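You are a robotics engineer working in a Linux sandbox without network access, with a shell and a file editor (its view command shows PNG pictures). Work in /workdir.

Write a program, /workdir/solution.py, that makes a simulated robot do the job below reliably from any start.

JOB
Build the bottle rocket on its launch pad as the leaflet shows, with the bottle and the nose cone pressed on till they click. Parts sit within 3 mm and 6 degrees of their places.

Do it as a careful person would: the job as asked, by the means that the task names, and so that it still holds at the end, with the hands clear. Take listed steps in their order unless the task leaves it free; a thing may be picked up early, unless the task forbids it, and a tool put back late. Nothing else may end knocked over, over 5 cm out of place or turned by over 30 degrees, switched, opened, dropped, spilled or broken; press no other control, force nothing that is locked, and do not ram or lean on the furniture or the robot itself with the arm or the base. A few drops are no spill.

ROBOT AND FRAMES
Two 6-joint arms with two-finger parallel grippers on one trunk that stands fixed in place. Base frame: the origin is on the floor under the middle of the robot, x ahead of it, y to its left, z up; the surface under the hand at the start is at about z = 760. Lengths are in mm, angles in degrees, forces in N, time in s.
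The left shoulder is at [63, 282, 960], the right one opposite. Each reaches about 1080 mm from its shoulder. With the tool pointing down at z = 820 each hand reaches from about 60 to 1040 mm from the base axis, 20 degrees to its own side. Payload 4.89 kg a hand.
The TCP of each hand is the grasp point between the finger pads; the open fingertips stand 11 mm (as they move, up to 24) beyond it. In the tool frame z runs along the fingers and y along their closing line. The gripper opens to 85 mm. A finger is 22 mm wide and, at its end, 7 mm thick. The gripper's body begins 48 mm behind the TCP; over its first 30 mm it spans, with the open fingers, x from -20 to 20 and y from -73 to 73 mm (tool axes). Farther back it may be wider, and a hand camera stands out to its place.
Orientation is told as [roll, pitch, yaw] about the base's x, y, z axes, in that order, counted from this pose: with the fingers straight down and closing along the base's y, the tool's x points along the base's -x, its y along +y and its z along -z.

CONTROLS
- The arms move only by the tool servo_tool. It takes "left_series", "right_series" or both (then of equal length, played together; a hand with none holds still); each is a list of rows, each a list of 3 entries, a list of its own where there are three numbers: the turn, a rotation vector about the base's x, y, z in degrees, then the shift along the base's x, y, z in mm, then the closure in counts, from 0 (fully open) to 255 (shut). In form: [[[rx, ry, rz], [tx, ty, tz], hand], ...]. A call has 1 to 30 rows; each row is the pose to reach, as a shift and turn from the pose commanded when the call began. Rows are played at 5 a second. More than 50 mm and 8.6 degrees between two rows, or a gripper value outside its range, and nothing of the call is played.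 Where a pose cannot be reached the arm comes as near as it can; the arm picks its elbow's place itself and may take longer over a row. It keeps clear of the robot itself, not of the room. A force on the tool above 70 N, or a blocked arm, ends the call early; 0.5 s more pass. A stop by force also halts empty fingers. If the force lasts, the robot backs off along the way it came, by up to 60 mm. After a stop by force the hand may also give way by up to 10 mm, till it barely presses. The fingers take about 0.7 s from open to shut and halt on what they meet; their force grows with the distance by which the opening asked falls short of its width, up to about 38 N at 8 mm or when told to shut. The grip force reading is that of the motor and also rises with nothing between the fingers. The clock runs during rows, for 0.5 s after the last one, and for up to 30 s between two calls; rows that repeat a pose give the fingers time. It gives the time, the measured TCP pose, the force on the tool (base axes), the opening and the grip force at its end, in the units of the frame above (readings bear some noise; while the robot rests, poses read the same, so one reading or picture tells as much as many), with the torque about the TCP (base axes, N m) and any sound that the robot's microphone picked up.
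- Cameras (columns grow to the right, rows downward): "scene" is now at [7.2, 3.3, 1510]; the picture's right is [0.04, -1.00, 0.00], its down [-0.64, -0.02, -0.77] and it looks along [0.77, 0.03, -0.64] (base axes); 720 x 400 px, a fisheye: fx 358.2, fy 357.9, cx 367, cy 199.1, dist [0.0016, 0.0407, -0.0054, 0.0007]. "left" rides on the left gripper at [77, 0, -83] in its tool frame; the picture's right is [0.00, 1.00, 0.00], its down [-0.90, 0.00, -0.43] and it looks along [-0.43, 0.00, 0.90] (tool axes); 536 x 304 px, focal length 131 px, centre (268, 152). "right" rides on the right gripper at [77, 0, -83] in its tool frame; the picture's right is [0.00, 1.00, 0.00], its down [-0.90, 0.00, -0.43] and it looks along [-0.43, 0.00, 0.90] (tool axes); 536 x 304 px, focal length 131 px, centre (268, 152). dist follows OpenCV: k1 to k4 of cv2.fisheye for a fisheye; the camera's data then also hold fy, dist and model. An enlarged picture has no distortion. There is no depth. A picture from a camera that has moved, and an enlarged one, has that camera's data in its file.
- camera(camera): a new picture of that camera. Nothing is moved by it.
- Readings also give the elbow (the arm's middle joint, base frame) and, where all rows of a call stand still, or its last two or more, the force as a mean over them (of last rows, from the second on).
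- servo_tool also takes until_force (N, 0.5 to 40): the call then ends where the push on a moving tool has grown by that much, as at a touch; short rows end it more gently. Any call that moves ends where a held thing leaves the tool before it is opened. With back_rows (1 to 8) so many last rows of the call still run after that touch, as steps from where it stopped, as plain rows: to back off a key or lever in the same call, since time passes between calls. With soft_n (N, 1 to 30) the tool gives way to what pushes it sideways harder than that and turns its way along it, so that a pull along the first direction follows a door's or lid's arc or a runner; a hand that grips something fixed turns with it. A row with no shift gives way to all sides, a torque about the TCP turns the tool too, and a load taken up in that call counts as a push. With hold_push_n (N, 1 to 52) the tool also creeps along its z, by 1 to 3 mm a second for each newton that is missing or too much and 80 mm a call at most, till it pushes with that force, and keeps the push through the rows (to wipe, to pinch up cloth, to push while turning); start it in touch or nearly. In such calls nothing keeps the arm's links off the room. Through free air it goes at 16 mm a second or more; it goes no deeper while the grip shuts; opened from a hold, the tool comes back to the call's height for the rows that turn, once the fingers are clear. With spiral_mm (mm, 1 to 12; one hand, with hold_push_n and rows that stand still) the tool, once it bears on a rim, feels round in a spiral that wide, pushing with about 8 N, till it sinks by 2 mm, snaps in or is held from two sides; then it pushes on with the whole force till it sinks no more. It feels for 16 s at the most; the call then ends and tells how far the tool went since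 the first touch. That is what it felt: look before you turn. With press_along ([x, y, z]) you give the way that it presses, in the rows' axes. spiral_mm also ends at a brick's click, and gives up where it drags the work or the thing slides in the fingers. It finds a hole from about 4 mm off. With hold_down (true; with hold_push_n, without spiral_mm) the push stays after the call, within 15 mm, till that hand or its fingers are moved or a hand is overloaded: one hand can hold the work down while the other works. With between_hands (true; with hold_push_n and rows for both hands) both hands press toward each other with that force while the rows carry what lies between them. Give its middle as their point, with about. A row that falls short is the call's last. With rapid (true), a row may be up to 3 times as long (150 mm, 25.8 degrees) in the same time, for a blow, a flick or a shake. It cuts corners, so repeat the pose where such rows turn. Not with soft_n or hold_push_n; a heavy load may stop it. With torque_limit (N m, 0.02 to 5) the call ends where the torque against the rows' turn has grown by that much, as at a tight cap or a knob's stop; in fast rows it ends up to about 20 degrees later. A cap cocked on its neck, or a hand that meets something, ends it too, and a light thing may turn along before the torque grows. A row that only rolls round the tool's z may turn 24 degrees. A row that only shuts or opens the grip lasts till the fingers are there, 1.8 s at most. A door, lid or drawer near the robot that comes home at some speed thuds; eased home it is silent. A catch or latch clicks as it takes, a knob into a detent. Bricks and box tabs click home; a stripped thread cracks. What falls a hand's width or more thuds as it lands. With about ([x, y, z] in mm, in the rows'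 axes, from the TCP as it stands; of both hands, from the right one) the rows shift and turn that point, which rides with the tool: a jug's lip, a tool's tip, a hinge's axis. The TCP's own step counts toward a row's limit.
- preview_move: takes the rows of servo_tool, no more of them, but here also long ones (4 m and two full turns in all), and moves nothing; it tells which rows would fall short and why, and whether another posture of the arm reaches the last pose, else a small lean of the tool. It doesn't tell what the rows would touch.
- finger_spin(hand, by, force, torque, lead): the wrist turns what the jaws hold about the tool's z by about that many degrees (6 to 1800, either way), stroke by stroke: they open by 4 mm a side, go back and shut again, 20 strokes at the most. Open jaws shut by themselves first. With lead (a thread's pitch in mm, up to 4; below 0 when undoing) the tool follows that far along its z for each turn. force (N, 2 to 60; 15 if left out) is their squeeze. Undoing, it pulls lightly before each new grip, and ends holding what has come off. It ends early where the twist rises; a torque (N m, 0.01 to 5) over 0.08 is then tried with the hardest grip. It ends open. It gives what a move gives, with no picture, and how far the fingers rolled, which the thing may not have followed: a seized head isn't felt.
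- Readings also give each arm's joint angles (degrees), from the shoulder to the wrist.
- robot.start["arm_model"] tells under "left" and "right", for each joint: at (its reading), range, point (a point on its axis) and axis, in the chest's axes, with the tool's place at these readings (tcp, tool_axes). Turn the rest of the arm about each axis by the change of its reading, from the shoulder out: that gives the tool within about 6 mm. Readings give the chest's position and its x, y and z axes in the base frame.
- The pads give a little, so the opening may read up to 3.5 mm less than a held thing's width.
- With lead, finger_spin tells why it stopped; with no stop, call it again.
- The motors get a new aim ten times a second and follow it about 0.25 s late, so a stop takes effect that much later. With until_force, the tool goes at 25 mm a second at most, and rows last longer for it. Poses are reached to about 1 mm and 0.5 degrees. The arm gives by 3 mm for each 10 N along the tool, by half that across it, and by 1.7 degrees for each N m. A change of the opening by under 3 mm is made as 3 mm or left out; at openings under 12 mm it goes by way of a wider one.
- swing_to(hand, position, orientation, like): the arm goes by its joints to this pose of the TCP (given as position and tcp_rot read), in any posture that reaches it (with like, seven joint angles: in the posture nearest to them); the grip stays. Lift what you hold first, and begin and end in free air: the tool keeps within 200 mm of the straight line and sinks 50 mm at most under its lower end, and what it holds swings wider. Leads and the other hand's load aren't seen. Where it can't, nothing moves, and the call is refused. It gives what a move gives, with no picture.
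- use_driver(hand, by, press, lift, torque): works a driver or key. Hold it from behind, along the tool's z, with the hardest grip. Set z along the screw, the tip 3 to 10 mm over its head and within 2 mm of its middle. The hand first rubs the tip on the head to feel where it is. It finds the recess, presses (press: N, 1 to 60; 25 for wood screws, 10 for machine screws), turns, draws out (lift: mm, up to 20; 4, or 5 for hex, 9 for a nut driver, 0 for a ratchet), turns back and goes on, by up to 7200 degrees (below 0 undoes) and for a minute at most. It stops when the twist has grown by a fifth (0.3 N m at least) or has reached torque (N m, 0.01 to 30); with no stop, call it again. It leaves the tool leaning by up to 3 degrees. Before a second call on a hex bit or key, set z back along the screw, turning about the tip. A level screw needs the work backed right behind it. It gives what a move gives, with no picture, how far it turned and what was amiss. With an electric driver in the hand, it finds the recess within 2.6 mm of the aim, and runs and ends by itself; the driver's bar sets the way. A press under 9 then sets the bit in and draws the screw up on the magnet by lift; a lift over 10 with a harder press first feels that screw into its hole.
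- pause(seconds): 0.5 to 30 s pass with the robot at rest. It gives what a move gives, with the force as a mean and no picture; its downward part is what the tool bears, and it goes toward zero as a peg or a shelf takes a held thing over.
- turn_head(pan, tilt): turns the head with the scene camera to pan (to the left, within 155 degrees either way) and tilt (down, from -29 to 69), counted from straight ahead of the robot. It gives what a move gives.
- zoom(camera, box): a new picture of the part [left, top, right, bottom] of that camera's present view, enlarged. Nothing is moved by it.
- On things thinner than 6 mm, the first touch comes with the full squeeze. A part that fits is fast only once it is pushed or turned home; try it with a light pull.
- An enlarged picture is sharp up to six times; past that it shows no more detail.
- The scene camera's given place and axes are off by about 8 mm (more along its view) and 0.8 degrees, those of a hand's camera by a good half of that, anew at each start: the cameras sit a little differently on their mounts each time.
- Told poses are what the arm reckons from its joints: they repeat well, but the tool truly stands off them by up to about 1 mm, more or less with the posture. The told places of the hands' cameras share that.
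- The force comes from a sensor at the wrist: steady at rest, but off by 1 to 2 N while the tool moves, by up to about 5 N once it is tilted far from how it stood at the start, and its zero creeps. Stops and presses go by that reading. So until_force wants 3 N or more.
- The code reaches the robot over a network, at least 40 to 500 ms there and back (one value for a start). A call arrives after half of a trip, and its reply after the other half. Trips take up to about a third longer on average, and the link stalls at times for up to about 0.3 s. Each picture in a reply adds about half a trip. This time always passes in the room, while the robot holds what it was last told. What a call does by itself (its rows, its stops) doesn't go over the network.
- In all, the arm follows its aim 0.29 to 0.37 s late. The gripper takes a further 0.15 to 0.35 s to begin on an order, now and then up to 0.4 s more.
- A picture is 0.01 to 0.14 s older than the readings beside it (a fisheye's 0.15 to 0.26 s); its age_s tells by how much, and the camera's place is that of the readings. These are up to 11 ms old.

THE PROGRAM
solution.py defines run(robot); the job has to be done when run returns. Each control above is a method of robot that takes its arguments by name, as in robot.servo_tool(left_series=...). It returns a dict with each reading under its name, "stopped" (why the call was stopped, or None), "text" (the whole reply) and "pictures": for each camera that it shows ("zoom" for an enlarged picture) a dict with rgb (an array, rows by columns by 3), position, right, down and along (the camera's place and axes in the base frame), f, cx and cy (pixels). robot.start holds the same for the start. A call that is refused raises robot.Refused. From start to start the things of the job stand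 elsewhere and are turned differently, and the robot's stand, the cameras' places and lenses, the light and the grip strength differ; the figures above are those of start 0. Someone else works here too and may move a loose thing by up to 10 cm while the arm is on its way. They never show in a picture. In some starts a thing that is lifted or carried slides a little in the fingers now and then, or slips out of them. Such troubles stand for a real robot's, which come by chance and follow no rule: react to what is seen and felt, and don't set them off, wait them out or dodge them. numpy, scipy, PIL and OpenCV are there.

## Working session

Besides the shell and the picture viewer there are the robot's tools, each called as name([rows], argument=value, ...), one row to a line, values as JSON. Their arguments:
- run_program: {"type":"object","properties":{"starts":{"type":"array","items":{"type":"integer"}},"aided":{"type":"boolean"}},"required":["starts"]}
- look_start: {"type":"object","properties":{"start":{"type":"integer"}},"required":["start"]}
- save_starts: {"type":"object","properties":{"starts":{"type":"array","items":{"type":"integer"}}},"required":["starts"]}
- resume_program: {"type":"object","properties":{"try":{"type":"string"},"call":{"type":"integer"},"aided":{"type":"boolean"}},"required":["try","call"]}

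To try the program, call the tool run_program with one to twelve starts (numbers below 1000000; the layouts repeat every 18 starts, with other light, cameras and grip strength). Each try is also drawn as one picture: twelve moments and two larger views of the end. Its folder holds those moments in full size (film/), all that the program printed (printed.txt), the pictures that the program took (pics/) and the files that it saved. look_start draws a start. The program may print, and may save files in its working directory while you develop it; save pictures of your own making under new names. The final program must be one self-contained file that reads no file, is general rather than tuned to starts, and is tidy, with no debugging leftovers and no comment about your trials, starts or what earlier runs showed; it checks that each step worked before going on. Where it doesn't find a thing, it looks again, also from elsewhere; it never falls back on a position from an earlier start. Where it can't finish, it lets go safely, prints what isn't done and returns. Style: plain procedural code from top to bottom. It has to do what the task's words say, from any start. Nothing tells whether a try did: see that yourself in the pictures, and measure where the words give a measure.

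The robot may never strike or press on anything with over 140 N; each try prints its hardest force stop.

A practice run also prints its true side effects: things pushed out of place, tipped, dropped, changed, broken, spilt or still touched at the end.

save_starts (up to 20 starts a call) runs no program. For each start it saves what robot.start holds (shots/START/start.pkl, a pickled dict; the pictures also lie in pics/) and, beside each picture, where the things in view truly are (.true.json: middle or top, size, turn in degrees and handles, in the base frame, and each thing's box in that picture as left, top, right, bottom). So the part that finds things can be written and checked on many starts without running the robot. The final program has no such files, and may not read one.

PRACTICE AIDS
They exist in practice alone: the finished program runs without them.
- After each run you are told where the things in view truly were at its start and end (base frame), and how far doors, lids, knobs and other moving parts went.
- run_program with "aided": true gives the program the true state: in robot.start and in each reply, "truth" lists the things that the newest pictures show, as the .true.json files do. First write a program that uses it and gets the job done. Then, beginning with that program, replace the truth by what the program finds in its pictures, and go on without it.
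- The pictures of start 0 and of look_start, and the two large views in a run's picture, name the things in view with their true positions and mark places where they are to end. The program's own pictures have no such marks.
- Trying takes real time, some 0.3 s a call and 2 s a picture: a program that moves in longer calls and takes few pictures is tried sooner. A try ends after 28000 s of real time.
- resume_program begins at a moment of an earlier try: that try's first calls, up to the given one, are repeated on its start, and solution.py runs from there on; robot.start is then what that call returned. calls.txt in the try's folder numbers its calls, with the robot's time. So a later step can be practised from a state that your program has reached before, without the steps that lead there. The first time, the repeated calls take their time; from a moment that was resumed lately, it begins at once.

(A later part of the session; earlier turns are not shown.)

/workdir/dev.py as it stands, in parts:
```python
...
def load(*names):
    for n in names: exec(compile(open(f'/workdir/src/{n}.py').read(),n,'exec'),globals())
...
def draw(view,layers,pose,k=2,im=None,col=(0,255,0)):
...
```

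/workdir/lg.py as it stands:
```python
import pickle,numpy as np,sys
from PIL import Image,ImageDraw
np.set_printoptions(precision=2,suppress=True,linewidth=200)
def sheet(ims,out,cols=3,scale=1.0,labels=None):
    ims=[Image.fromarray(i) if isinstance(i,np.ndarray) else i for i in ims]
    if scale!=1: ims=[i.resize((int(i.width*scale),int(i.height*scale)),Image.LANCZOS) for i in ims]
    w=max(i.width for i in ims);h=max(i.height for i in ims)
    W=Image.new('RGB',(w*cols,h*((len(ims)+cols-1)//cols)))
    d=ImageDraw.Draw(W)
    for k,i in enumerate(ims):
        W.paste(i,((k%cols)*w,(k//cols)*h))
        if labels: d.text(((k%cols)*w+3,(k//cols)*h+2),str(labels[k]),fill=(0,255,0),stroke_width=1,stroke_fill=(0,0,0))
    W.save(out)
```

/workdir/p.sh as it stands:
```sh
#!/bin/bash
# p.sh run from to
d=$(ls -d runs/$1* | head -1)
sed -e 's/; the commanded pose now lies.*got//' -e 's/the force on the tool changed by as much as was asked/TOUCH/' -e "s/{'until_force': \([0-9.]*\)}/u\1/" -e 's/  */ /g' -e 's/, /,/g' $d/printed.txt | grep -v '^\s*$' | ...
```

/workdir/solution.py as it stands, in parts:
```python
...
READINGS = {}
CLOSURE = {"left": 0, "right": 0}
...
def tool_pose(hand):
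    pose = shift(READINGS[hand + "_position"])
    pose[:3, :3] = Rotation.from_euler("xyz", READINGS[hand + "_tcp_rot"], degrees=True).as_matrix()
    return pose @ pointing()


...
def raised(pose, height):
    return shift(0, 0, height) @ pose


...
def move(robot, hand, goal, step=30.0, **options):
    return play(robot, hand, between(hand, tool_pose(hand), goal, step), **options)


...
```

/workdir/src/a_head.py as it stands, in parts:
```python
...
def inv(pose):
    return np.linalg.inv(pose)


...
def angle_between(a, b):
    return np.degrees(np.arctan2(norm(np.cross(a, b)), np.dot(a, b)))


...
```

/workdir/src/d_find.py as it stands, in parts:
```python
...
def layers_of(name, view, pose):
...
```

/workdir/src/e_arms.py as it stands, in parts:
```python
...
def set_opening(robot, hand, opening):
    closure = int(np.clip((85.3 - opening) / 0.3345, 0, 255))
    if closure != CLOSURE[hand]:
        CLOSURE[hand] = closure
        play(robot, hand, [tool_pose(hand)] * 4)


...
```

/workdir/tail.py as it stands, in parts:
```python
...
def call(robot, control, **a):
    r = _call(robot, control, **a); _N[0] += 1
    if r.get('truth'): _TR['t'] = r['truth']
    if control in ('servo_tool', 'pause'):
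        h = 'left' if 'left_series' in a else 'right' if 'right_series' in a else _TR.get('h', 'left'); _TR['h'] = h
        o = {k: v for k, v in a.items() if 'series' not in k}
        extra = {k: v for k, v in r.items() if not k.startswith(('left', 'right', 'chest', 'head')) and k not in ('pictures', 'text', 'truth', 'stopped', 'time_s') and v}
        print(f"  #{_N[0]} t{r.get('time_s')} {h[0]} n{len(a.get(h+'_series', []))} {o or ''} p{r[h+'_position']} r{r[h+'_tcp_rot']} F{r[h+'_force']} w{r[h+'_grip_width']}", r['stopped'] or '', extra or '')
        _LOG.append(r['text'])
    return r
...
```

run_program(starts=[0,4], aided=true)

```text
start 0: the program ran to its end; ended at 147 s after 95 calls; force stops 0; side effects: rocket fin2 is still touched; picture: runs/008_start0/film.png
truly, at the start (base frame, mm): launch pad middle [871.0, 57.0, 802.0], turned -82.0 degrees; fin collar middle [811.0, 206.0, 791.0], turned 140.0 degrees; rocket fin middle [881.0, 324.0, 800.0], turned 5.0 degrees; rocket fin middle [884.0, 284.0, 800.0], turned 5.0 degrees; rocket fin middle [888.0, 244.0, 800.0], turned 5.0 degrees; rocket fin middle [891.0, 204.0, 800.0], turned 5.0 degrees; rocket bottle middle [839.0, -219.0, 794.0], turned 4.0 degrees; nose cone middle [828.0, -117.0, 805.0], turned -90.0 degrees; short bottle sleeve middle [825.0, 455.0, 804.0], turned -90.0 degrees; rocket first parts board middle [845.0, 260.0, 770.0], turned -85.0 degrees; tall bottle sleeve middle [825.0, 585.0, 817.0], turned -90.0 degrees; plain bank tube middle [955.0, 460.0, 810.0], turned -90.0 degrees; glue gun switch middle [865.0, -366.0, 846.0], turned to -12.0 degrees (shut -12.0, open 12.0)
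truly, at the end (base frame, mm): launch pad middle [871.0, 57.0, 802.0], turned -82.0 degrees; fin collar middle [871.0, 56.0, 812.0], turned 90.0 degrees; rocket fin middle [881.0, 324.0, 800.0], turned 5.0 degrees; rocket fin middle [884.0, 284.0, 800.0], turned 5.0 degrees; rocket fin middle [872.0, 8.0, 873.0], turned -89.0 degrees; rocket fin middle [891.0, 204.0, 800.0], turned 5.0 degrees; rocket bottle middle [839.0, -219.0, 794.0], turned 4.0 degrees; nose cone middle [828.0, -117.0, 805.0], turned -90.0 degrees; leaflet middle [1067.0, 17.0, 893.0], turned -91.0 degrees; rocket second parts board middle [860.0, -155.0, 772.0], turned -90.0 degrees; rocket first parts board middle [845.0, 260.0, 770.0], turned -85.0 degrees; glue gun switch middle [865.0, -366.0, 846.0], turned to -12.0 degrees (shut -12.0, open 12.0); coin dish middle [1035.0, -310.0, 768.0], turned -90.0 degrees; hot glue gun middle [865.0, -396.0, 815.0], turned 90.0 degrees; glue gun trigger middle [865.0, -405.0, 804.0], slid to -0.0 (shut 0.0, open 10.0); hot glue stick middle [977.0, -395.0, 813.0], turned 61.0 degrees
truly, parts that move: glue gun switch turns from -12 (shut) to 12 (open) degrees: -12 at the start, -12 to -12 on the way, -12 at the end; glue gun trigger slides from 0 (shut) to 10 (open) mm: -0 at the start, -0 to -0 on the way, -0 at the end
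2.1 838.8 -89.5   1.5] moved[-0.   0.3 -0.2] share 0.87 err[-0.   0.2 -0.8 -0.5] tilt1
    see#92 collar [871.1  55.7 790.6   0.7   0.3] moved[-0.2 -0.3  0.1] share 0.84 err[ 0.  -0.4  1.1  0.7] tilt0
  #93 t141.4 l n2  p[871.4, 11.2, 887.8] r[0.5, -26.5, -89.0] F[1.4, -1.0, 0.3] w4.8  
  #94 t145.2 l n17 {'until_force': 5} p[872.4, 11.7, 879.4] r[-0.1, -26.0, -89.2] F[0.6, 0.8, 1.4] w4.8 stopped in row 15 (left hand): the force on the tool changed by as much as was asked; the commanded pose now lies on the row's line, as far along as the tool got {'stopped in row 15 (left hand)': "the force on the tool changed by as much as was asked; the commanded pose now lies on the row's line, as far along as the tool got"}
  #95 t146.7 l n3  p[872.3, 11.2, 889.3] r[0.0, -26.5, -89.2] F[0.1, -1.0, 0.2] w4.8  
SET_IN left red fin on the right -> False
Not done: red fin on the right
                                                                                                                                                                                                                                                                                                                                                                                                                                                                                                                                                                                                                                                                                                                                                                                                                                                                                                                                                                                                                                                                                                                                                                                                                                                                                                                                                                                                                                                                                                                                                                              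                                                                                  END ['collar'] 95

start 4: the program ran to its end; ended at 249 s after 161 calls; force stops 0; side effects: rocket bottle broken; rocket bottle is still touched; picture: runs/008_start4/film.png
truly, at the start (base frame, mm): launch pad middle [790.0, 39.0, 802.0], turned -78.0 degrees; fin collar middle [765.0, 229.0, 791.0], turned -83.0 degrees; rocket fin middle [842.0, 299.0, 800.0], turned 7.0 degrees; rocket fin middle [847.0, 260.0, 800.0], turned 7.0 degrees; rocket fin middle [851.0, 220.0, 800.0], turned 7.0 degrees; rocket fin middle [856.0, 180.0, 800.0], turned 7.0 degrees; rocket bottle middle [853.0, -205.0, 842.0], turned -86.0 degrees; nose cone middle [781.0, -130.0, 805.0], turned -86.0 degrees; short bottle sleeve middle [775.0, 455.0, 804.0], turned -90.0 degrees; rocket first parts board middle [808.0, 235.0, 770.0], turned -83.0 degrees; rocket second parts board middle [816.0, -165.0, 772.0], turned -86.0 degrees; glue gun switch middle [815.0, -366.0, 846.0], turned to -12.0 degrees (shut -12.0, open 12.0); tall bottle sleeve middle [775.0, 585.0, 817.0], turned -90.0 degrees
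truly, at the end (base frame, mm): launch pad middle [783.0, 70.0, 802.0], turned -77.0 degrees; fin collar middle [783.0, 70.0, 812.0], turned -133.0 degrees; rocket fin middle [750.0, 35.0, 824.0], turned -133.0 degrees; rocket fin middle [818.0, 37.0, 824.0], turned -43.0 degrees; rocket fin middle [816.0, 105.0, 824.0], turned 47.0 degrees; rocket fin middle [748.0, 103.0, 824.0], turned 137.0 degrees; rocket bottle middle [776.0, 34.0, 951.0], turned -66.0 degrees; nose cone middle [680.0, 77.0, 911.0], turned -65.0 degrees; rocket second parts board middle [725.0, 57.0, 879.0], turned -65.0 degrees; leaflet middle [1020.0, 10.0, 893.0], turned -90.0 degrees; rocket first parts board middle [808.0, 235.0, 770.0], turned -83.0 degrees; short bottle sleeve middle [775.0, 455.0, 804.0], turned -90.0 degrees; tall bottle sleeve middle [775.0, 585.0, 817.0], turned -90.0 degrees; glue gun switch middle [815.0, -366.0, 846.0], turned to -12.0 degrees (shut -12.0, open 12.0); coin middle [958.0, -295.0, 765.0], turned 110.0 degrees; coin middle [985.0, -279.0, 765.0], turned 60.0 degrees
truly, parts that move: glue gun switch turns from -12 (shut) to 12 (open) degrees: -12 at the start, -12 to -12 on the way, -12 at the end; glue gun trigger slides from 0 (shut) to 10 (open) mm: -0 at the start, -0 to -0 on the way, -0 at the end
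ilt4
    see#155 collar [790.   39.1 789.8   6.    0.3] moved[-0.9  0.5 -0. ] share 0.03 err[  7.  -30.8   0.2 -41. ] tilt0
SET_IN right bottle -> False
  #156 t247.1 r n2  p[769.1, 31.5, 985.3] r[0.0, -58.2, 20.1] F[0.3, -0.8, -1.5] w45.3  
    see#157 bottle [790.3  38.1 873.7  20.    1.1] moved[-0.4 -0.3 -0.4] share 0.65 err[16.3  5.1 -3.8  0. ] tilt2
    see#158 collar [790.3  37.5 789.7  -4.5   0.2] moved[-0.7 -1.1 -0.1] share 0.01 err[  7.3 -32.4   0.2  38.5] tilt0
SET_IN right bottle -> False
  #159 t248.5 r n2  p[769.2, 31.5, 984.8] r[0.4, -58.9, 20.3] F[0.4, -0.8, -1.4] w45.3  
    see#160 bottle [791.6  39.3 873.7  20.6   0.2] moved[0.1 0.1 0.2] share 0.64 err[15.5  5.5 -3.8  0. ] tilt1
    see#161 collar [791.9  38.7 789.8  -3.4   0.2] moved[0.9 0.1 0.1] share 0.02 err[  8.9 -31.2   0.3  39.6] tilt0
SET_IN right bottle -> False
Not done: bottle
                                                                                                                                                                                                                                                                                                                                                                                                                                                                                                                                                                                                                                                                                                                                                                                                                                                                                                                                                                                                                                                                                                                                                                                                                                                                                                                                                                                                                                                                                                                                                                                            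                                                                    END ['yellow fin in front'] 161
```

```bash
cd /workdir && sed -i "s/not k.startswith(('left', 'right', 'chest', 'head'))/not k.startswith(('left', 'right', 'chest', 'head', 'stopped'))/" tail.py; ./p.sh 008_start4 138 156; ./p.sh 008_start0 42 75; ls runs/008_start4/film; cat runs/008_start4/calls.txt | tail -22 | cut -c1-150
```

```text
 #138 t222.6 l n4 p[520.3,329.9,1000.3] r[-0.1,-0.1,0.2] F[0.4,-0.1,-0.4] w22.8 
CHOOSE_GRIP right bottle -> (10,array([ -7.8,0. ,106.5]),60)
 #139 t225.3 r n5 p[519.5,-329.3,999.8] r[-0.1,-0.4,0.3] F[0.7,0.4,-0.5] w71.1 
 #140 t228.2 r n11 p[772.5,-209.5,917.8] r[-0.2,-59.8,2.6] F[0.6,-2.3,0.8] w71.1 
 #141 t230.0 r n5 p[804.0,-208.0,899.8] r[-0.2,-60.3,3.1] F[0.5,-1.6,1.2] w71.1 
 see#142 bottle [ 854.7 -204.8 769.1 2.9 0. ] moved[0.2 1. 0.7] share 0.94 err[1.8 0.2 0.6 0. ] tilt0
 #143 t231.2 r n2 p[805.7,-207.6,899.6] r[0.8,-59.7,2.2] F[0.2,-1.7,0.6] w71.1 
 #144 t234.2 r n11 u5 p[847.0,-204.9,875.6] r[-0.2,-60.2,3.1] F[0.3,-1.6,0.9] w71.1 
 see#145 bottle [ 855.3 -204.9 769. 0.4 0. ] moved[ 0.6 -0.2 -0.1] share 0.89 err[2.4 0.1 0.5 0. ] tilt0
 #146 t235.5 r n2 u5 p[847.0,-204.7,875.6] r[-0.1,-60.2,0.3] F[0.8,-1.6,1.3] w71.1 
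 #147 t237.8 r n5 p[847.1,-204.8,876.3] r[0.2,-60.0,0.0] F[0.6,-1.5,1.4] w44.7 {'heard': 'crack'}
 #148 t239.7 r n6 p[847.4,-204.7,900.6] r[-0.2,-60.2,0.4] F[0.7,-1.2,-1.5] w45.3 
 #149 t241.3 r n4 p[847.4,-204.9,935.8] r[-0.2,-60.2,0.4] F[0.7,-1.8,-1.3] w45.3 
TAKE right bottle -> True
 #150 t244.3 r n11 p[784.1,36.8,980.1] r[0.0,-59.5,20.2] F[0.1,-1.0,-0.5] w45.3 
 see#151 bottle [809. 45.2 870.6 20.1 3. ] moved[18.4 6.1 -2.9] share 0.63 err[14.2 5.2 -2. 0. ] tilt1
 see#152 collar [790.9 38.6 789.8 0.3 0.3] moved[-0. 0. 0.] share 0.00 err[ 8. -31.3 0.3 43.3] tilt0
SET_IN right bottle -> False
 #153 t245.7 r n2 p[771.2,31.6,984.3] r[0.1,-56.5,20.6] F[0.0,-1.3,-1.2] w45.3 
 see#154 bottle [789.6 37.6 872.5 20.5 1.9] moved[-0.8 -0.6 -1.1] share 0.66 err[15.8 4.9 -4. 0. ] tilt4
 see#155 collar [790. 39.1 789.8 6. 0.3] moved[-0.9 0.5 -0. ] share 0.03 err[ 7. -30.8 0.2 -41. ] tilt0
SET_IN right bottle -> False
 #156 t247.1 r n2 p[769.1,31.5,985.3] r[0.0,-58.2,20.1] F[0.3,-0.8,-1.5] w45.3 
 #42 t74.6 l n5 p[865.6,241.6,860.5] r[0.3,-24.1,5.1] F[0.8,0.0,0.7] w22.4 
 see#43 red fin [864. 241.4 769.1 5.1 0. ] moved[-0.5 -0.3 0.1] share 0.99 err[ 0. -0.4 0.1 0.1] tilt0
 #44 t76.5 l n2 p[866.6,241.5,859.6] r[-0.3,-24.1,5.3] F[0.2,0.3,0.8] w22.4 
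 #45 t79.6 l n11 u5 p[885.0,244.0,816.7] r[0.3,-24.0,5.0] F[0.3,-0.3,-0.1] w22.4 
 see#46 red fin [863.7 241.1 769.1 5.4 0. ] moved[-0.3 -0.3 -0. ] share 0.96 err[-0.3 -0.6 0.1 0.4] tilt0
 #47 t81.5 l n2 u5 p[885.0,242.9,817.1] r[-0.3,-24.0,5.3] F[-0.1,-0.1,0.4] w22.4 
 #48 t83.8 l n5 p[884.9,242.9,817.1] r[-0.3,-24.0,5.3] F[0.1,-0.3,0.7] w4.8 
 #49 t86.0 l n6 p[884.9,242.9,841.7] r[-0.3,-24.0,5.3] F[0.2,-0.6,0.2] w4.8 
 #50 t87.7 l n4 p[885.1,242.9,877.3] r[-0.3,-24.0,5.3] F[0.3,0.4,-0.1] w4.8 
TAKE left red fin on the right -> True
 #51 t92.5 l n19 p[871.0,10.3,909.1] r[-0.1,-24.1,-89.7] F[0.7,-1.4,0.7] w5.2 
 see#52 red fin [870.7 33. 861.4 -89.8 2.5] moved[-0.2 1.8 0.3] share 0.88 err[-0.2 -0.4 -1.7 0.2] tilt0
 see#53 collar [871. 55.9 790.3 0.1 0.2] moved[-0.3 0.1 0.3] share 0.86 err[-0.1 -0.1 0.8 0.1] tilt0
 #54 t95.4 l n4 p[871.7,11.5,887.7] r[0.6,-26.1,-90.1] F[0.9,-1.7,0.4] w4.8 
 see#55 red fin [871.9 32.7 839.3 -89.9 0.9] moved[-0. 0.2 0.1] share 0.86 err[-0.4 0.2 -1. 0.1] tilt2
 see#56 collar [871.1 56.1 790.5 0.1 0.3] moved[0.1 0.1 0.2] share 0.83 err[-0. 0. 1. 0.1] tilt0
 #57 t98.0 l n2 p[870.8,11.9,887.6] r[0.1,-26.6,-89.8] F[1.2,-1.1,0.9] w4.8 
 see#58 red fin [870.6 32.4 839. -90.1 0.3] moved[ 0. -0.2 -0. ] share 0.84 err[-0.5 0.4 -1. -0.1] tilt3
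 see#59 collar [871.1 56.5 790.4 0.1 0.3] moved[ 0. 0.4 -0.1] share 0.84 err[0. 0.4 0.9 0.1] tilt0
 #60 t100.4 l n2 p[871.7,11.5,886.9] r[0.1,-26.6,-89.8] F[0.8,-1.1,0.8] w4.8 
 #61 t104.5 l n16 u5 p[871.4,12.0,878.6] r[0.1,-25.8,-89.3] F[1.5,-0.6,-0.6] w4.8 stopped in row 16 (left hand): TOUCH"}
 #62 t106.0 l n3 p[871.7,11.8,888.7] r[0.1,-25.8,-89.3] F[0.7,-1.3,0.1] w4.8 
SET_IN left red fin on the right -> False
 #63 t107.4 l n2 p[871.1,12.0,911.0] r[0.2,-26.3,-89.8] F[0.5,-1.4,0.2] w4.8 
 see#64 red fin [871. 33.2 862.6 -90.2 0.6] moved[-0. 0.3 0.1] share 0.83 err[-0.2 -0.2 -0.6 -0.2] tilt2
 see#65 collar [871.1 56.1 791. 1. 0.3] moved[-0. -0.4 0.6] share 0.86 err[-0. 0. 1.5 -0. ] tilt0
 #66 t110.2 l n4 p[872.4,10.9,887.2] r[0.2,-26.6,-88.6] F[1.1,-1.2,0.2] w4.8 
 see#67 red fin [871.8 31.8 838.5 -88.9 0.6] moved[-0. -0. -0.1] share 0.88 err[ 0.1 -0.6 -1.7 -0.9] tilt3
 see#68 collar [871.2 55.6 790.6 0.9 0.3] moved[ 0.2 -0.5 -0.4] share 0.84 err[ 0.1 -0.5 1.1 -0.1] tilt0
 #69 t112.7 l n2 p[871.5,11.0,888.3] r[0.2,-27.1,-88.6] F[0.7,-0.7,-0.5] w4.8 
 #70 t116.5 l n17 u5 p[872.5,11.8,880.4] r[0.2,-27.1,-88.7] F[1.3,-0.7,1.6] w4.8 stopped in row 15 (left hand): TOUCH"}
 #71 t118.0 l n3 p[872.3,10.7,890.7] r[0.1,-27.1,-88.6] F[0.9,-1.6,-0.1] w4.8 
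SET_IN left red fin on the right -> False
 #72 t119.4 l n2 p[871.8,11.5,910.7] r[0.2,-27.1,-88.7] F[0.8,-1.4,0.2] w4.8 
 see#73 red fin [871.2 32.8 861.9 -88.9 1.2] moved[-0. 0.8 0.1] share 0.90 err[-0.4 0. -1.6 -0.9] tilt3
 see#74 collar [871.4 55.8 790.6 0.8 0.3] moved[0.2 0.3 0. ] share 0.87 err[ 0.3 -0.2 1.1 -0.2] tilt0
 #75 t122.2 l n4 p[872.8,11.9,888.1] r[0.1,-28.0,-89.0] F[0.7,-1.3,0.6] w4.8 
00_0s.png
01_19s.png
02_36s.png
03_51s.png
04_71s.png
05_92s.png
06_114s.png
07_137s.png
08_167s.png
09_186s.png
10_223s.png
11_249s.png
140 228.2 s servo_tool
141 230.0 s servo_tool
142 230.1 s zoom
143 231.2 s servo_tool
144 234.2 s servo_tool
145 234.3 s zoom
146 235.5 s servo_tool
147 237.8 s servo_tool
148 239.7 s servo_tool
149 241.3 s servo_tool
150 244.3 s servo_tool
151 244.3 s zoom
152 244.5 s zoom
153 245.7 s servo_tool
154 245.8 s zoom
155 245.9 s zoom
156 247.1 s servo_tool
157 247.2 s zoom
158 247.3 s zoom
159 248.5 s servo_tool
160 248.6 s zoom
161 248.7 s zoom
```

View /workdir/runs/008_start4/film.png

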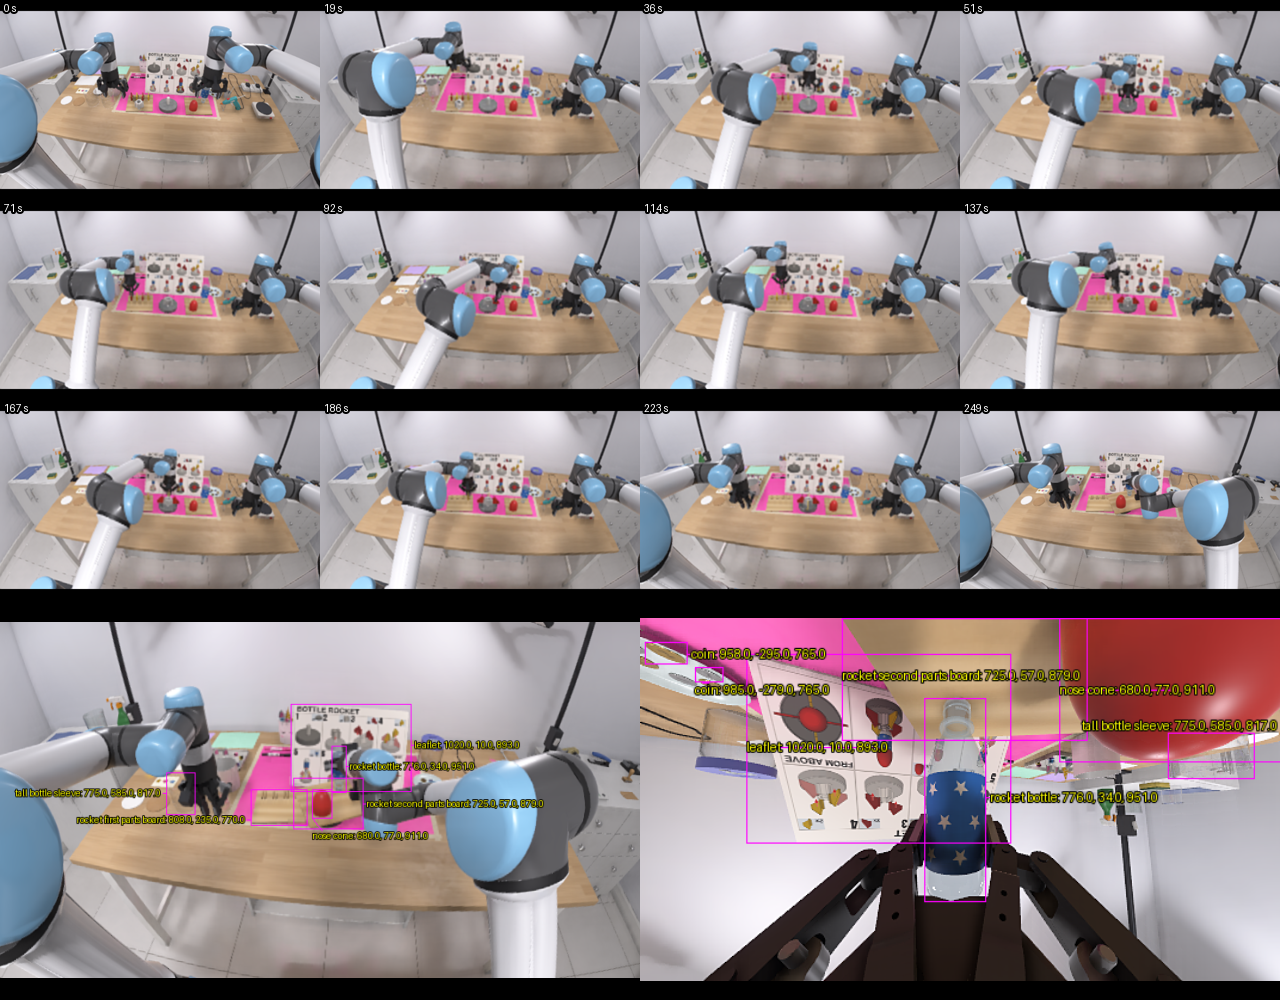

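```bash
cd /workdir && cat > t9.py <<'E'
from dev import *
import dev
load('d_find'); from dev import *
ims=[]
for d,ns in (('008_start0',(52,58)),('008_start4',(54,80))):
    L=pickle.load(open(f'runs/{d}/log.pkl','rb'))
    H=[v for v in L['views'] if 'args' in v and v['opening']<6 and 'fin' in v['fits'][0][0]]
    print(d,[(v['n'],v['fits'][0][0],round(angle_between(v['tool'][:3,2],-Z))) for v in H])
    for v in (H[0],H[1]) if d=='008_start0' else (H[0],H[-3],H[-1]):
        held=inv(H[0]['tool'])@H[0]['fits'][0][1] if d=='008_start0' else inv(v['tool'])@v['fits'][0][1]
        im=draw(v,layers_of(v['fits'][0][0],v,v['tool']@held),v['tool']@held,3)
        ims.append(im[:,650:950])
sheet(ims,'o.png',cols=5)
E
python t9.py
```

```text
008_start0 [(52, 'red fin', 24), (55, 'red fin', 26), (58, 'red fin', 27), (64, 'red fin', 26), (67, 'red fin', 27), (73, 'red fin', 27), (76, 'red fin', 28), (79, 'red fin', 26), (85, 'red fin', 26), (88, 'red fin', 27), (91, 'red fin', 25)]
008_start4 [(56, 'red fin', 12), (59, 'red fin', 13), (78, 'red fin', 12), (81, 'red fin', 13), (84, 'red fin', 13), (103, 'yellow fin', 0), (106, 'yellow fin', 2), (126, 'yellow fin', 0), (129, 'yellow fin', 1)]
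```

View /workdir/o.png

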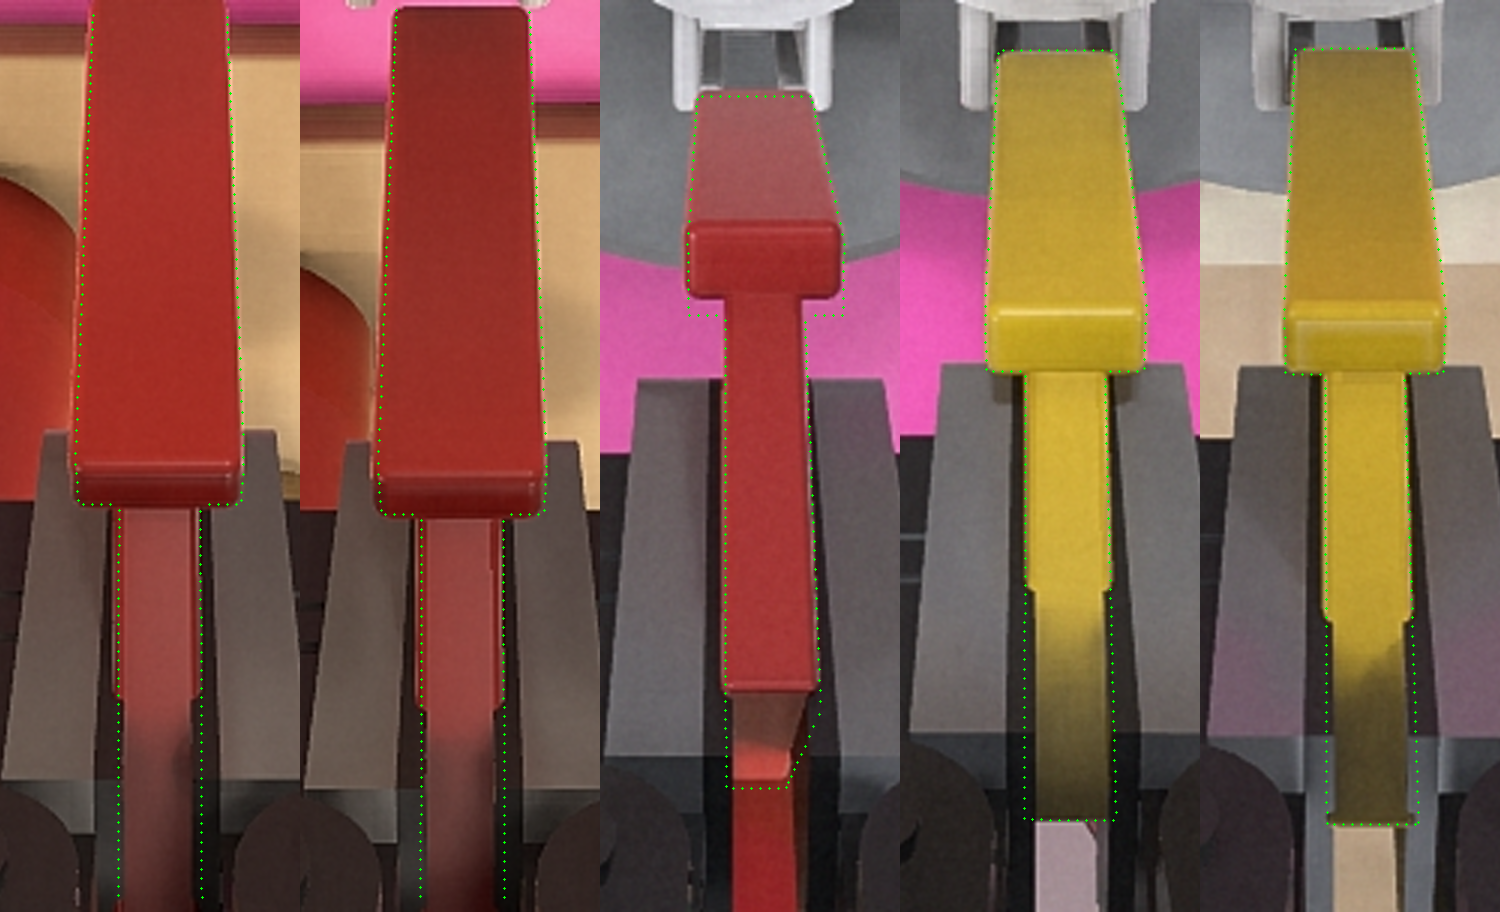

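```bash
cd /workdir && cat > x.sh <<'E'
#!/bin/bash
# x.sh file : experiment run() appended
cd /workdir; cat src/*.py $1 > solution.py; echo "_TRACE=[]" >> solution.py; sed 's/1600/0/' tail.py >> solution.py; python -m py_compile solution.py
E
chmod +x x.sh; cat > x1.py <<'E'
def run(robot):
    READINGS.update(robot.start); h='left'; CLOSURE[h]=255
    def tr():
        r=call(robot,'camera',camera=h); print([(t['name'][-6:],t['centre'],t['yaw'],t['tilt']) for t in r['truth'] if t['name'] in('launch pad','fin collar') or (t['name']=='rocket fin' and t['centre'][2]>810)])
    p=tool_pose(h)
    move(robot,h,raised(p,-5.5),1)
    r=call(robot,'servo_tool',left_series=[[[0,0,0],[0,0,0],255]]*3,hold_push_n=8,spiral_mm=3,press_along=[0,0,-1]); print(r['text'][:900]); tr()
E
./x.sh x1.py
```

```text
(no output)
```

resume_program(try="008_start0", call=60, aided=true)

```text
start 0: the program ran to its end; ended at 111 s after 3 calls; force stops 0; side effects: rocket fin2 is still touched; picture: runs/009_start0/film.png
truly, at the start (base frame, mm): launch pad middle [871.0, 57.0, 802.0], turned -82.0 degrees; fin collar middle [811.0, 206.0, 791.0], turned 140.0 degrees; rocket fin middle [881.0, 324.0, 800.0], turned 5.0 degrees; rocket fin middle [884.0, 284.0, 800.0], turned 5.0 degrees; rocket fin middle [888.0, 244.0, 800.0], turned 5.0 degrees; rocket fin middle [891.0, 204.0, 800.0], turned 5.0 degrees; rocket bottle middle [839.0, -219.0, 794.0], turned 4.0 degrees; nose cone middle [828.0, -117.0, 805.0], turned -90.0 degrees; short bottle sleeve middle [825.0, 455.0, 804.0], turned -90.0 degrees; rocket first parts board middle [845.0, 260.0, 770.0], turned -85.0 degrees; tall bottle sleeve middle [825.0, 585.0, 817.0], turned -90.0 degrees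; plain bank tube middle [955.0, 460.0, 810.0], turned -90.0 degrees; glue gun switch middle [865.0, -366.0, 846.0], turned to -12.0 degrees (shut -12.0, open 12.0)
truly, at the end (base frame, mm): launch pad middle [871.0, 57.0, 802.0], turned -82.0 degrees; fin collar middle [871.0, 57.0, 812.0], turned 91.0 degrees; rocket fin middle [881.0, 324.0, 800.0], turned 5.0 degrees; rocket fin middle [884.0, 284.0, 800.0], turned 5.0 degrees; rocket fin middle [872.0, 9.0, 824.0], turned -89.0 degrees; rocket fin middle [891.0, 204.0, 800.0], turned 5.0 degrees; rocket bottle middle [839.0, -219.0, 794.0], turned 4.0 degrees; nose cone middle [828.0, -117.0, 805.0], turned -90.0 degrees; rocket second parts board middle [860.0, -155.0, 772.0], turned -90.0 degrees; leaflet middle [1067.0, 17.0, 893.0], turned -91.0 degrees; rocket first parts board middle [845.0, 260.0, 770.0], turned -85.0 degrees; coin dish middle [1035.0, -310.0, 768.0], turned -90.0 degrees; hot glue gun middle [865.0, -396.0, 815.0], turned 90.0 degrees; glue gun trigger middle [865.0, -405.0, 804.0], slid to -0.0 (shut 0.0, open 10.0); hot glue stick cup middle [995.0, -405.0, 785.0], turned -90.0 degrees; short bottle sleeve middle [825.0, 455.0, 804.0], turned -90.0 degrees
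truly, parts that move: glue gun switch turns from -12 (shut) to 12 (open) degrees: -12 at the start, -12 to -12 on the way, -12 at the end; glue gun trigger slides from 0 (shut) to 10 (open) mm: -0 at the start, -0 to -0 on the way, -0 at the end
  #1 t102.8 l n7  p[871.7, 11.3, 881.5] r[0.1, -26.6, -89.8] F[1.0, -1.0, 1.1] w4.8  
  #2 t110.2 l n3 {'hold_push_n': 8, 'spiral_mm': 3, 'press_along': [0, 0, -1]} p[872.0, 12.3, 840.7] r[-0.1, -24.3, -89.1] F[0.2, -1.0, 2.1] w4.8 stopped in row 3 (left hand): it sank and bears again, or is held from two sides; the commanded pose is now the measured one {'the left tool went since the first touch': [0.3, 0.7, -39.7]}
time_s: 110.2
left_position: [872.0, 12.3, 840.7]
left_tcp_rot: [-0.1, -24.3, -89.1]
left_force: [0.2, -1.0, 2.1]
left_mean force: [0.31, -1.66, 4.61]
left_wrist_torque: [0.25, 0.1, -0.03]
left_grip_width: 4.8
left_gripper_force: 34.9
left_joint angles: [11.9, 63.1, 0.0, 41.8, 110.5, 66.3, -76.0]
left_elbow: [428.9, 334.9, 1152.1]
right_position: [520.0, -330.0, 999.9]
right_tcp_rot: [0.1, -0.5, 0.2]
right_force: [-0.3, 0.4, -0.2]
right_mean force: [-0.31, 0.34, -0.46]
right_wrist_torque: [-0.06, -0.05, -0.01]
right_grip_width: 85.2
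right_gripper_force: 0.0
right_joint angles: [-5.6, -2.4, 0.0, 113.9, 111.9, 89.8, -5.9]
right_elbow: [43.0, -410.9, 1384.9]
left joints allow a turn about the tool's z of: [100.0, -250.0]
the left tool went since the first touch: [0.3, 0.7, -39.7]
chest position: [-0.2, 0.0, 960.0]
chest axes: [[1.0, 0.0, 0.0001], [0.0, 1.0, 0.0], [-0.0001, 0.0, 1.0]]
head p
[('ch pad', [871.0, 57.0, 802.0], -82.0, 0), ('collar', [871.0, 57.0, 812.0], 91.0, 0), ('et fin', [872.0, 9.0, 824.0], -89.0, 0)]
END [] 3
```

```bash
cd /workdir && cat > x1.py <<'E'
def run(robot):
    READINGS.update(robot.start); h='right'; CLOSURE[h]=43
    def tr():
        r=call(robot,'pause',seconds=1); print(r['right_mean force'],r['right_wrist_torque'],r['right_gripper_force'],end=' ')
        r=call(robot,'camera',camera=h); print([(t['name'][-6:],t['centre'],t['yaw'],t['tilt']) for t in r['truth'] if t['name'] in('rocket bottle','rocket second parts board')])
    _TR['h']=h
    tr()
    for w in (56,50):
        set_opening(robot,h,w); tr()
    p=tool_pose(h)
    for d in (2,4,8,14,22):
        move(robot,h,raised(p,d),1); tr()
E
./x.sh x1.py
```

```text
(no output)
```

resume_program(try="008_start4", call=146, aided=true)

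```text
start 4: the program ran to its end; ended at 263 s after 23 calls; force stops 0; side effects: rocket bottle is still touched; picture: runs/010_start4/film.png
truly, at the start (base frame, mm): launch pad middle [790.0, 39.0, 802.0], turned -78.0 degrees; fin collar middle [765.0, 229.0, 791.0], turned -83.0 degrees; rocket fin middle [842.0, 299.0, 800.0], turned 7.0 degrees; rocket fin middle [847.0, 260.0, 800.0], turned 7.0 degrees; rocket fin middle [851.0, 220.0, 800.0], turned 7.0 degrees; rocket fin middle [856.0, 180.0, 800.0], turned 7.0 degrees; rocket bottle middle [853.0, -205.0, 842.0], turned -86.0 degrees; nose cone middle [781.0, -130.0, 805.0], turned -86.0 degrees; short bottle sleeve middle [775.0, 455.0, 804.0], turned -90.0 degrees; rocket first parts board middle [808.0, 235.0, 770.0], turned -83.0 degrees; rocket second parts board middle [816.0, -165.0, 772.0], turned -86.0 degrees; glue gun switch middle [815.0, -366.0, 846.0], turned to -12.0 degrees (shut -12.0, open 12.0); tall bottle sleeve middle [775.0, 585.0, 817.0], turned -90.0 degrees
truly, at the end (base frame, mm): launch pad middle [791.0, 39.0, 802.0], turned -78.0 degrees; fin collar middle [791.0, 39.0, 812.0], turned -90.0 degrees; rocket fin middle [791.0, -8.0, 824.0], turned -90.0 degrees; rocket fin middle [839.0, 39.0, 824.0], turned 0.0 degrees; rocket fin middle [791.0, 87.0, 824.0], turned 90.0 degrees; rocket fin middle [743.0, 40.0, 824.0], turned 180.0 degrees; rocket bottle middle [854.0, -204.0, 865.0], turned -86.0 degrees; nose cone middle [781.0, -130.0, 805.0], turned -86.0 degrees; rocket second parts board middle [816.0, -165.0, 772.0], turned -86.0 degrees; glue gun switch middle [815.0, -366.0, 846.0], turned to -12.0 degrees (shut -12.0, open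 12.0); coin middle [958.0, -295.0, 765.0], turned 110.0 degrees; coin middle [985.0, -279.0, 765.0], turned 60.0 degrees; coin middle [958.0, -326.0, 765.0], turned 160.0 degrees; coin dish middle [985.0, -310.0, 768.0], turned -90.0 degrees; hot glue stick middle [927.0, -395.0, 813.0], turned 61.0 degrees; glue gun trigger middle [815.0, -405.0, 804.0], slid to -0.0 (shut 0.0, open 10.0)
truly, parts that move: glue gun switch turns from -12 (shut) to 12 (open) degrees: -12 at the start, -12 to -12 on the way, -12 at the end; glue gun trigger slides from 0 (shut) to 10 (open) mm: -0 at the start, -0 to -0 on the way, -0 at the end
47.0, -204.7, 875.7] r[-0.1, -60.2, 0.3] F[0.5, -1.6, 1.5] w71.1  
[0.58, -1.57, 1.22] [0.15, 0.18, 0.23] 0.0 [('bottle', [853.0, -205.0, 842.0], -86.0, 0), (' board', [816.0, -165.0, 772.0], -86.0, 0)]
  #3 t239.3 r n5  p[847.0, -204.7, 875.7] r[-0.1, -60.2, 0.3] F[0.6, -1.5, 1.4] w56.4  
  #4 t240.9 r n0 {'seconds': 1} p[847.0, -204.7, 875.7] r[-0.1, -60.2, 0.3] F[0.9, -1.4, 1.3] w56.4  
[0.62, -1.55, 1.23] [0.15, 0.18, 0.22] 0.1 [('bottle', [853.0, -205.0, 842.0], -86.0, 0), (' board', [816.0, -165.0, 772.0], -86.0, 0)]
  #6 t243.1 r n5  p[847.0, -204.8, 875.8] r[-0.2, -60.2, 0.3] F[0.6, -1.3, 1.5] w51.3  
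  #7 t244.7 r n0 {'seconds': 1} p[847.0, -204.8, 875.8] r[-0.2, -60.2, 0.3] F[0.7, -1.5, 1.7] w51.3  
[0.7, -1.61, 1.56] [0.13, 0.15, 0.21] 2.4 [('bottle', [854.0, -205.0, 843.0], -86.0, 0), (' board', [816.0, -165.0, 772.0], -86.0, 0)]
  #9 t246.1 r n3  p[846.8, -204.6, 877.1] r[-0.1, -60.2, 0.3] F[0.5, -1.6, 1.0] w51.3  
  #10 t247.7 r n0 {'seconds': 1} p[846.8, -204.6, 877.1] r[-0.1, -60.2, 0.3] F[0.5, -1.4, 1.1] w51.3  
[0.52, -1.54, 1.08] [0.15, 0.15, 0.22] 1.7 [('bottle', [854.0, -205.0, 844.0], -86.0, 0), (' board', [816.0, -165.0, 772.0], -86.0, 0)]
  #12 t249.3 r n4  p[847.8, -205.7, 880.0] r[-0.1, -60.2, 0.2] F[0.6, -1.3, 1.1] w51.3  
  #13 t250.9 r n0 {'seconds': 1} p[847.8, -205.7, 879.9] r[-0.1, -60.2, 0.3] F[0.3, -1.2, 1.1] w51.3  
[0.37, -1.19, 0.98] [0.16, 0.15, 0.2] 1.8 [('bottle', [854.0, -205.0, 847.0], -86.0, 0), (' board', [816.0, -165.0, 772.0], -86.0, 0)]
  #15 t252.9 r n6  p[847.0, -204.8, 883.8] r[-0.1, -60.2, 0.3] F[0.9, -1.7, 0.8] w51.3  
  #16 t254.5 r n0 {'seconds': 1} p[847.0, -204.8, 883.7] r[-0.1, -60.2, 0.3] F[0.9, -1.7, 0.9] w51.3  
[0.88, -1.57, 0.87] [0.16, 0.16, 0.24] 1.9 [('bottle', [854.0, -205.0, 851.0], -86.0, 0), (' board', [816.0, -165.0, 772.0], -86.0, 0)]
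  #18 t256.9 r n8  p[847.1, -204.6, 890.1] r[-0.1, -60.2, 0.3] F[0.5, -1.2, 0.9] w51.3  
  #19 t258.5 r n0 {'seconds': 1} p[847.1, -204.6, 890.1] r[-0.1, -60.2, 0.3] F[0.6, -1.4, 0.7] w51.3  
[0.6, -1.22, 0.81] [0.14, 0.12, 0.2] 2.0 [('bottle', [853.0, -204.0, 857.0], -86.0, 0), (' board', [816.0, -165.0, 772.0], -86.0, 0)]
  #21 t261.1 r n9  p[847.1, -204.5, 898.2] r[-0.1, -59.9, 0.0] F[1.1, -2.0, 0.1] w51.3  
  #22 t262.7 r n0 {'seconds': 1} p[847.1, -204.5, 898.2] r[-0.2, -59.9, 0.0] F[0.8, -2.0, 0.2] w51.3  
[0.81, -1.94, 0.23] [0.19, 0.05, 0.29] 1.9 [('bottle', [854.0, -204.0, 865.0], -86.0, 1), (' board', [816.0, -165.0, 772.0], -86.0, 0)]
END [] 23
```

```bash
cd /workdir && ./p.sh 010
```

```text
 #1 t237.0 r n0 {'seconds': 1} p[847.0,-204.7,875.7] r[-0.1,-60.2,0.3] F[0.5,-1.6,1.5] w71.1 
[0.58,-1.57,1.22] [0.15,0.18,0.23] 0.0 [('bottle',[853.0,-205.0,842.0],-86.0,0),(' board',[816.0,-165.0,772.0],-86.0,0)]
 #3 t239.3 r n5 p[847.0,-204.7,875.7] r[-0.1,-60.2,0.3] F[0.6,-1.5,1.4] w56.4 
 #4 t240.9 r n0 {'seconds': 1} p[847.0,-204.7,875.7] r[-0.1,-60.2,0.3] F[0.9,-1.4,1.3] w56.4 
[0.62,-1.55,1.23] [0.15,0.18,0.22] 0.1 [('bottle',[853.0,-205.0,842.0],-86.0,0),(' board',[816.0,-165.0,772.0],-86.0,0)]
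 #6 t243.1 r n5 p[847.0,-204.8,875.8] r[-0.2,-60.2,0.3] F[0.6,-1.3,1.5] w51.3 
 #7 t244.7 r n0 {'seconds': 1} p[847.0,-204.8,875.8] r[-0.2,-60.2,0.3] F[0.7,-1.5,1.7] w51.3 
[0.7,-1.61,1.56] [0.13,0.15,0.21] 2.4 [('bottle',[854.0,-205.0,843.0],-86.0,0),(' board',[816.0,-165.0,772.0],-86.0,0)]
 #9 t246.1 r n3 p[846.8,-204.6,877.1] r[-0.1,-60.2,0.3] F[0.5,-1.6,1.0] w51.3 
 #10 t247.7 r n0 {'seconds': 1} p[846.8,-204.6,877.1] r[-0.1,-60.2,0.3] F[0.5,-1.4,1.1] w51.3 
[0.52,-1.54,1.08] [0.15,0.15,0.22] 1.7 [('bottle',[854.0,-205.0,844.0],-86.0,0),(' board',[816.0,-165.0,772.0],-86.0,0)]
 #12 t249.3 r n4 p[847.8,-205.7,880.0] r[-0.1,-60.2,0.2] F[0.6,-1.3,1.1] w51.3 
 #13 t250.9 r n0 {'seconds': 1} p[847.8,-205.7,879.9] r[-0.1,-60.2,0.3] F[0.3,-1.2,1.1] w51.3 
[0.37,-1.19,0.98] [0.16,0.15,0.2] 1.8 [('bottle',[854.0,-205.0,847.0],-86.0,0),(' board',[816.0,-165.0,772.0],-86.0,0)]
 #15 t252.9 r n6 p[847.0,-204.8,883.8] r[-0.1,-60.2,0.3] F[0.9,-1.7,0.8] w51.3 
 #16 t254.5 r n0 {'seconds': 1} p[847.0,-204.8,883.7] r[-0.1,-60.2,0.3] F[0.9,-1.7,0.9] w51.3 
[0.88,-1.57,0.87] [0.16,0.16,0.24] 1.9 [('bottle',[854.0,-205.0,851.0],-86.0,0),(' board',[816.0,-165.0,772.0],-86.0,0)]
 #18 t256.9 r n8 p[847.1,-204.6,890.1] r[-0.1,-60.2,0.3] F[0.5,-1.2,0.9] w51.3 
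 #19 t258.5 r n0 {'seconds': 1} p[847.1,-204.6,890.1] r[-0.1,-60.2,0.3] F[0.6,-1.4,0.7] w51.3 
[0.6,-1.22,0.81] [0.14,0.12,0.2] 2.0 [('bottle',[853.0,-204.0,857.0],-86.0,0),(' board',[816.0,-165.0,772.0],-86.0,0)]
 #21 t261.1 r n9 p[847.1,-204.5,898.2] r[-0.1,-59.9,0.0] F[1.1,-2.0,0.1] w51.3 
 #22 t262.7 r n0 {'seconds': 1} p[847.1,-204.5,898.2] r[-0.2,-59.9,0.0] F[0.8,-2.0,0.2] w51.3 
[0.81,-1.94,0.23] [0.19,0.05,0.29] 1.9 [('bottle',[854.0,-204.0,865.0],-86.0,1),(' board',[816.0,-165.0,772.0],-86.0,0)]
END [] 23
```

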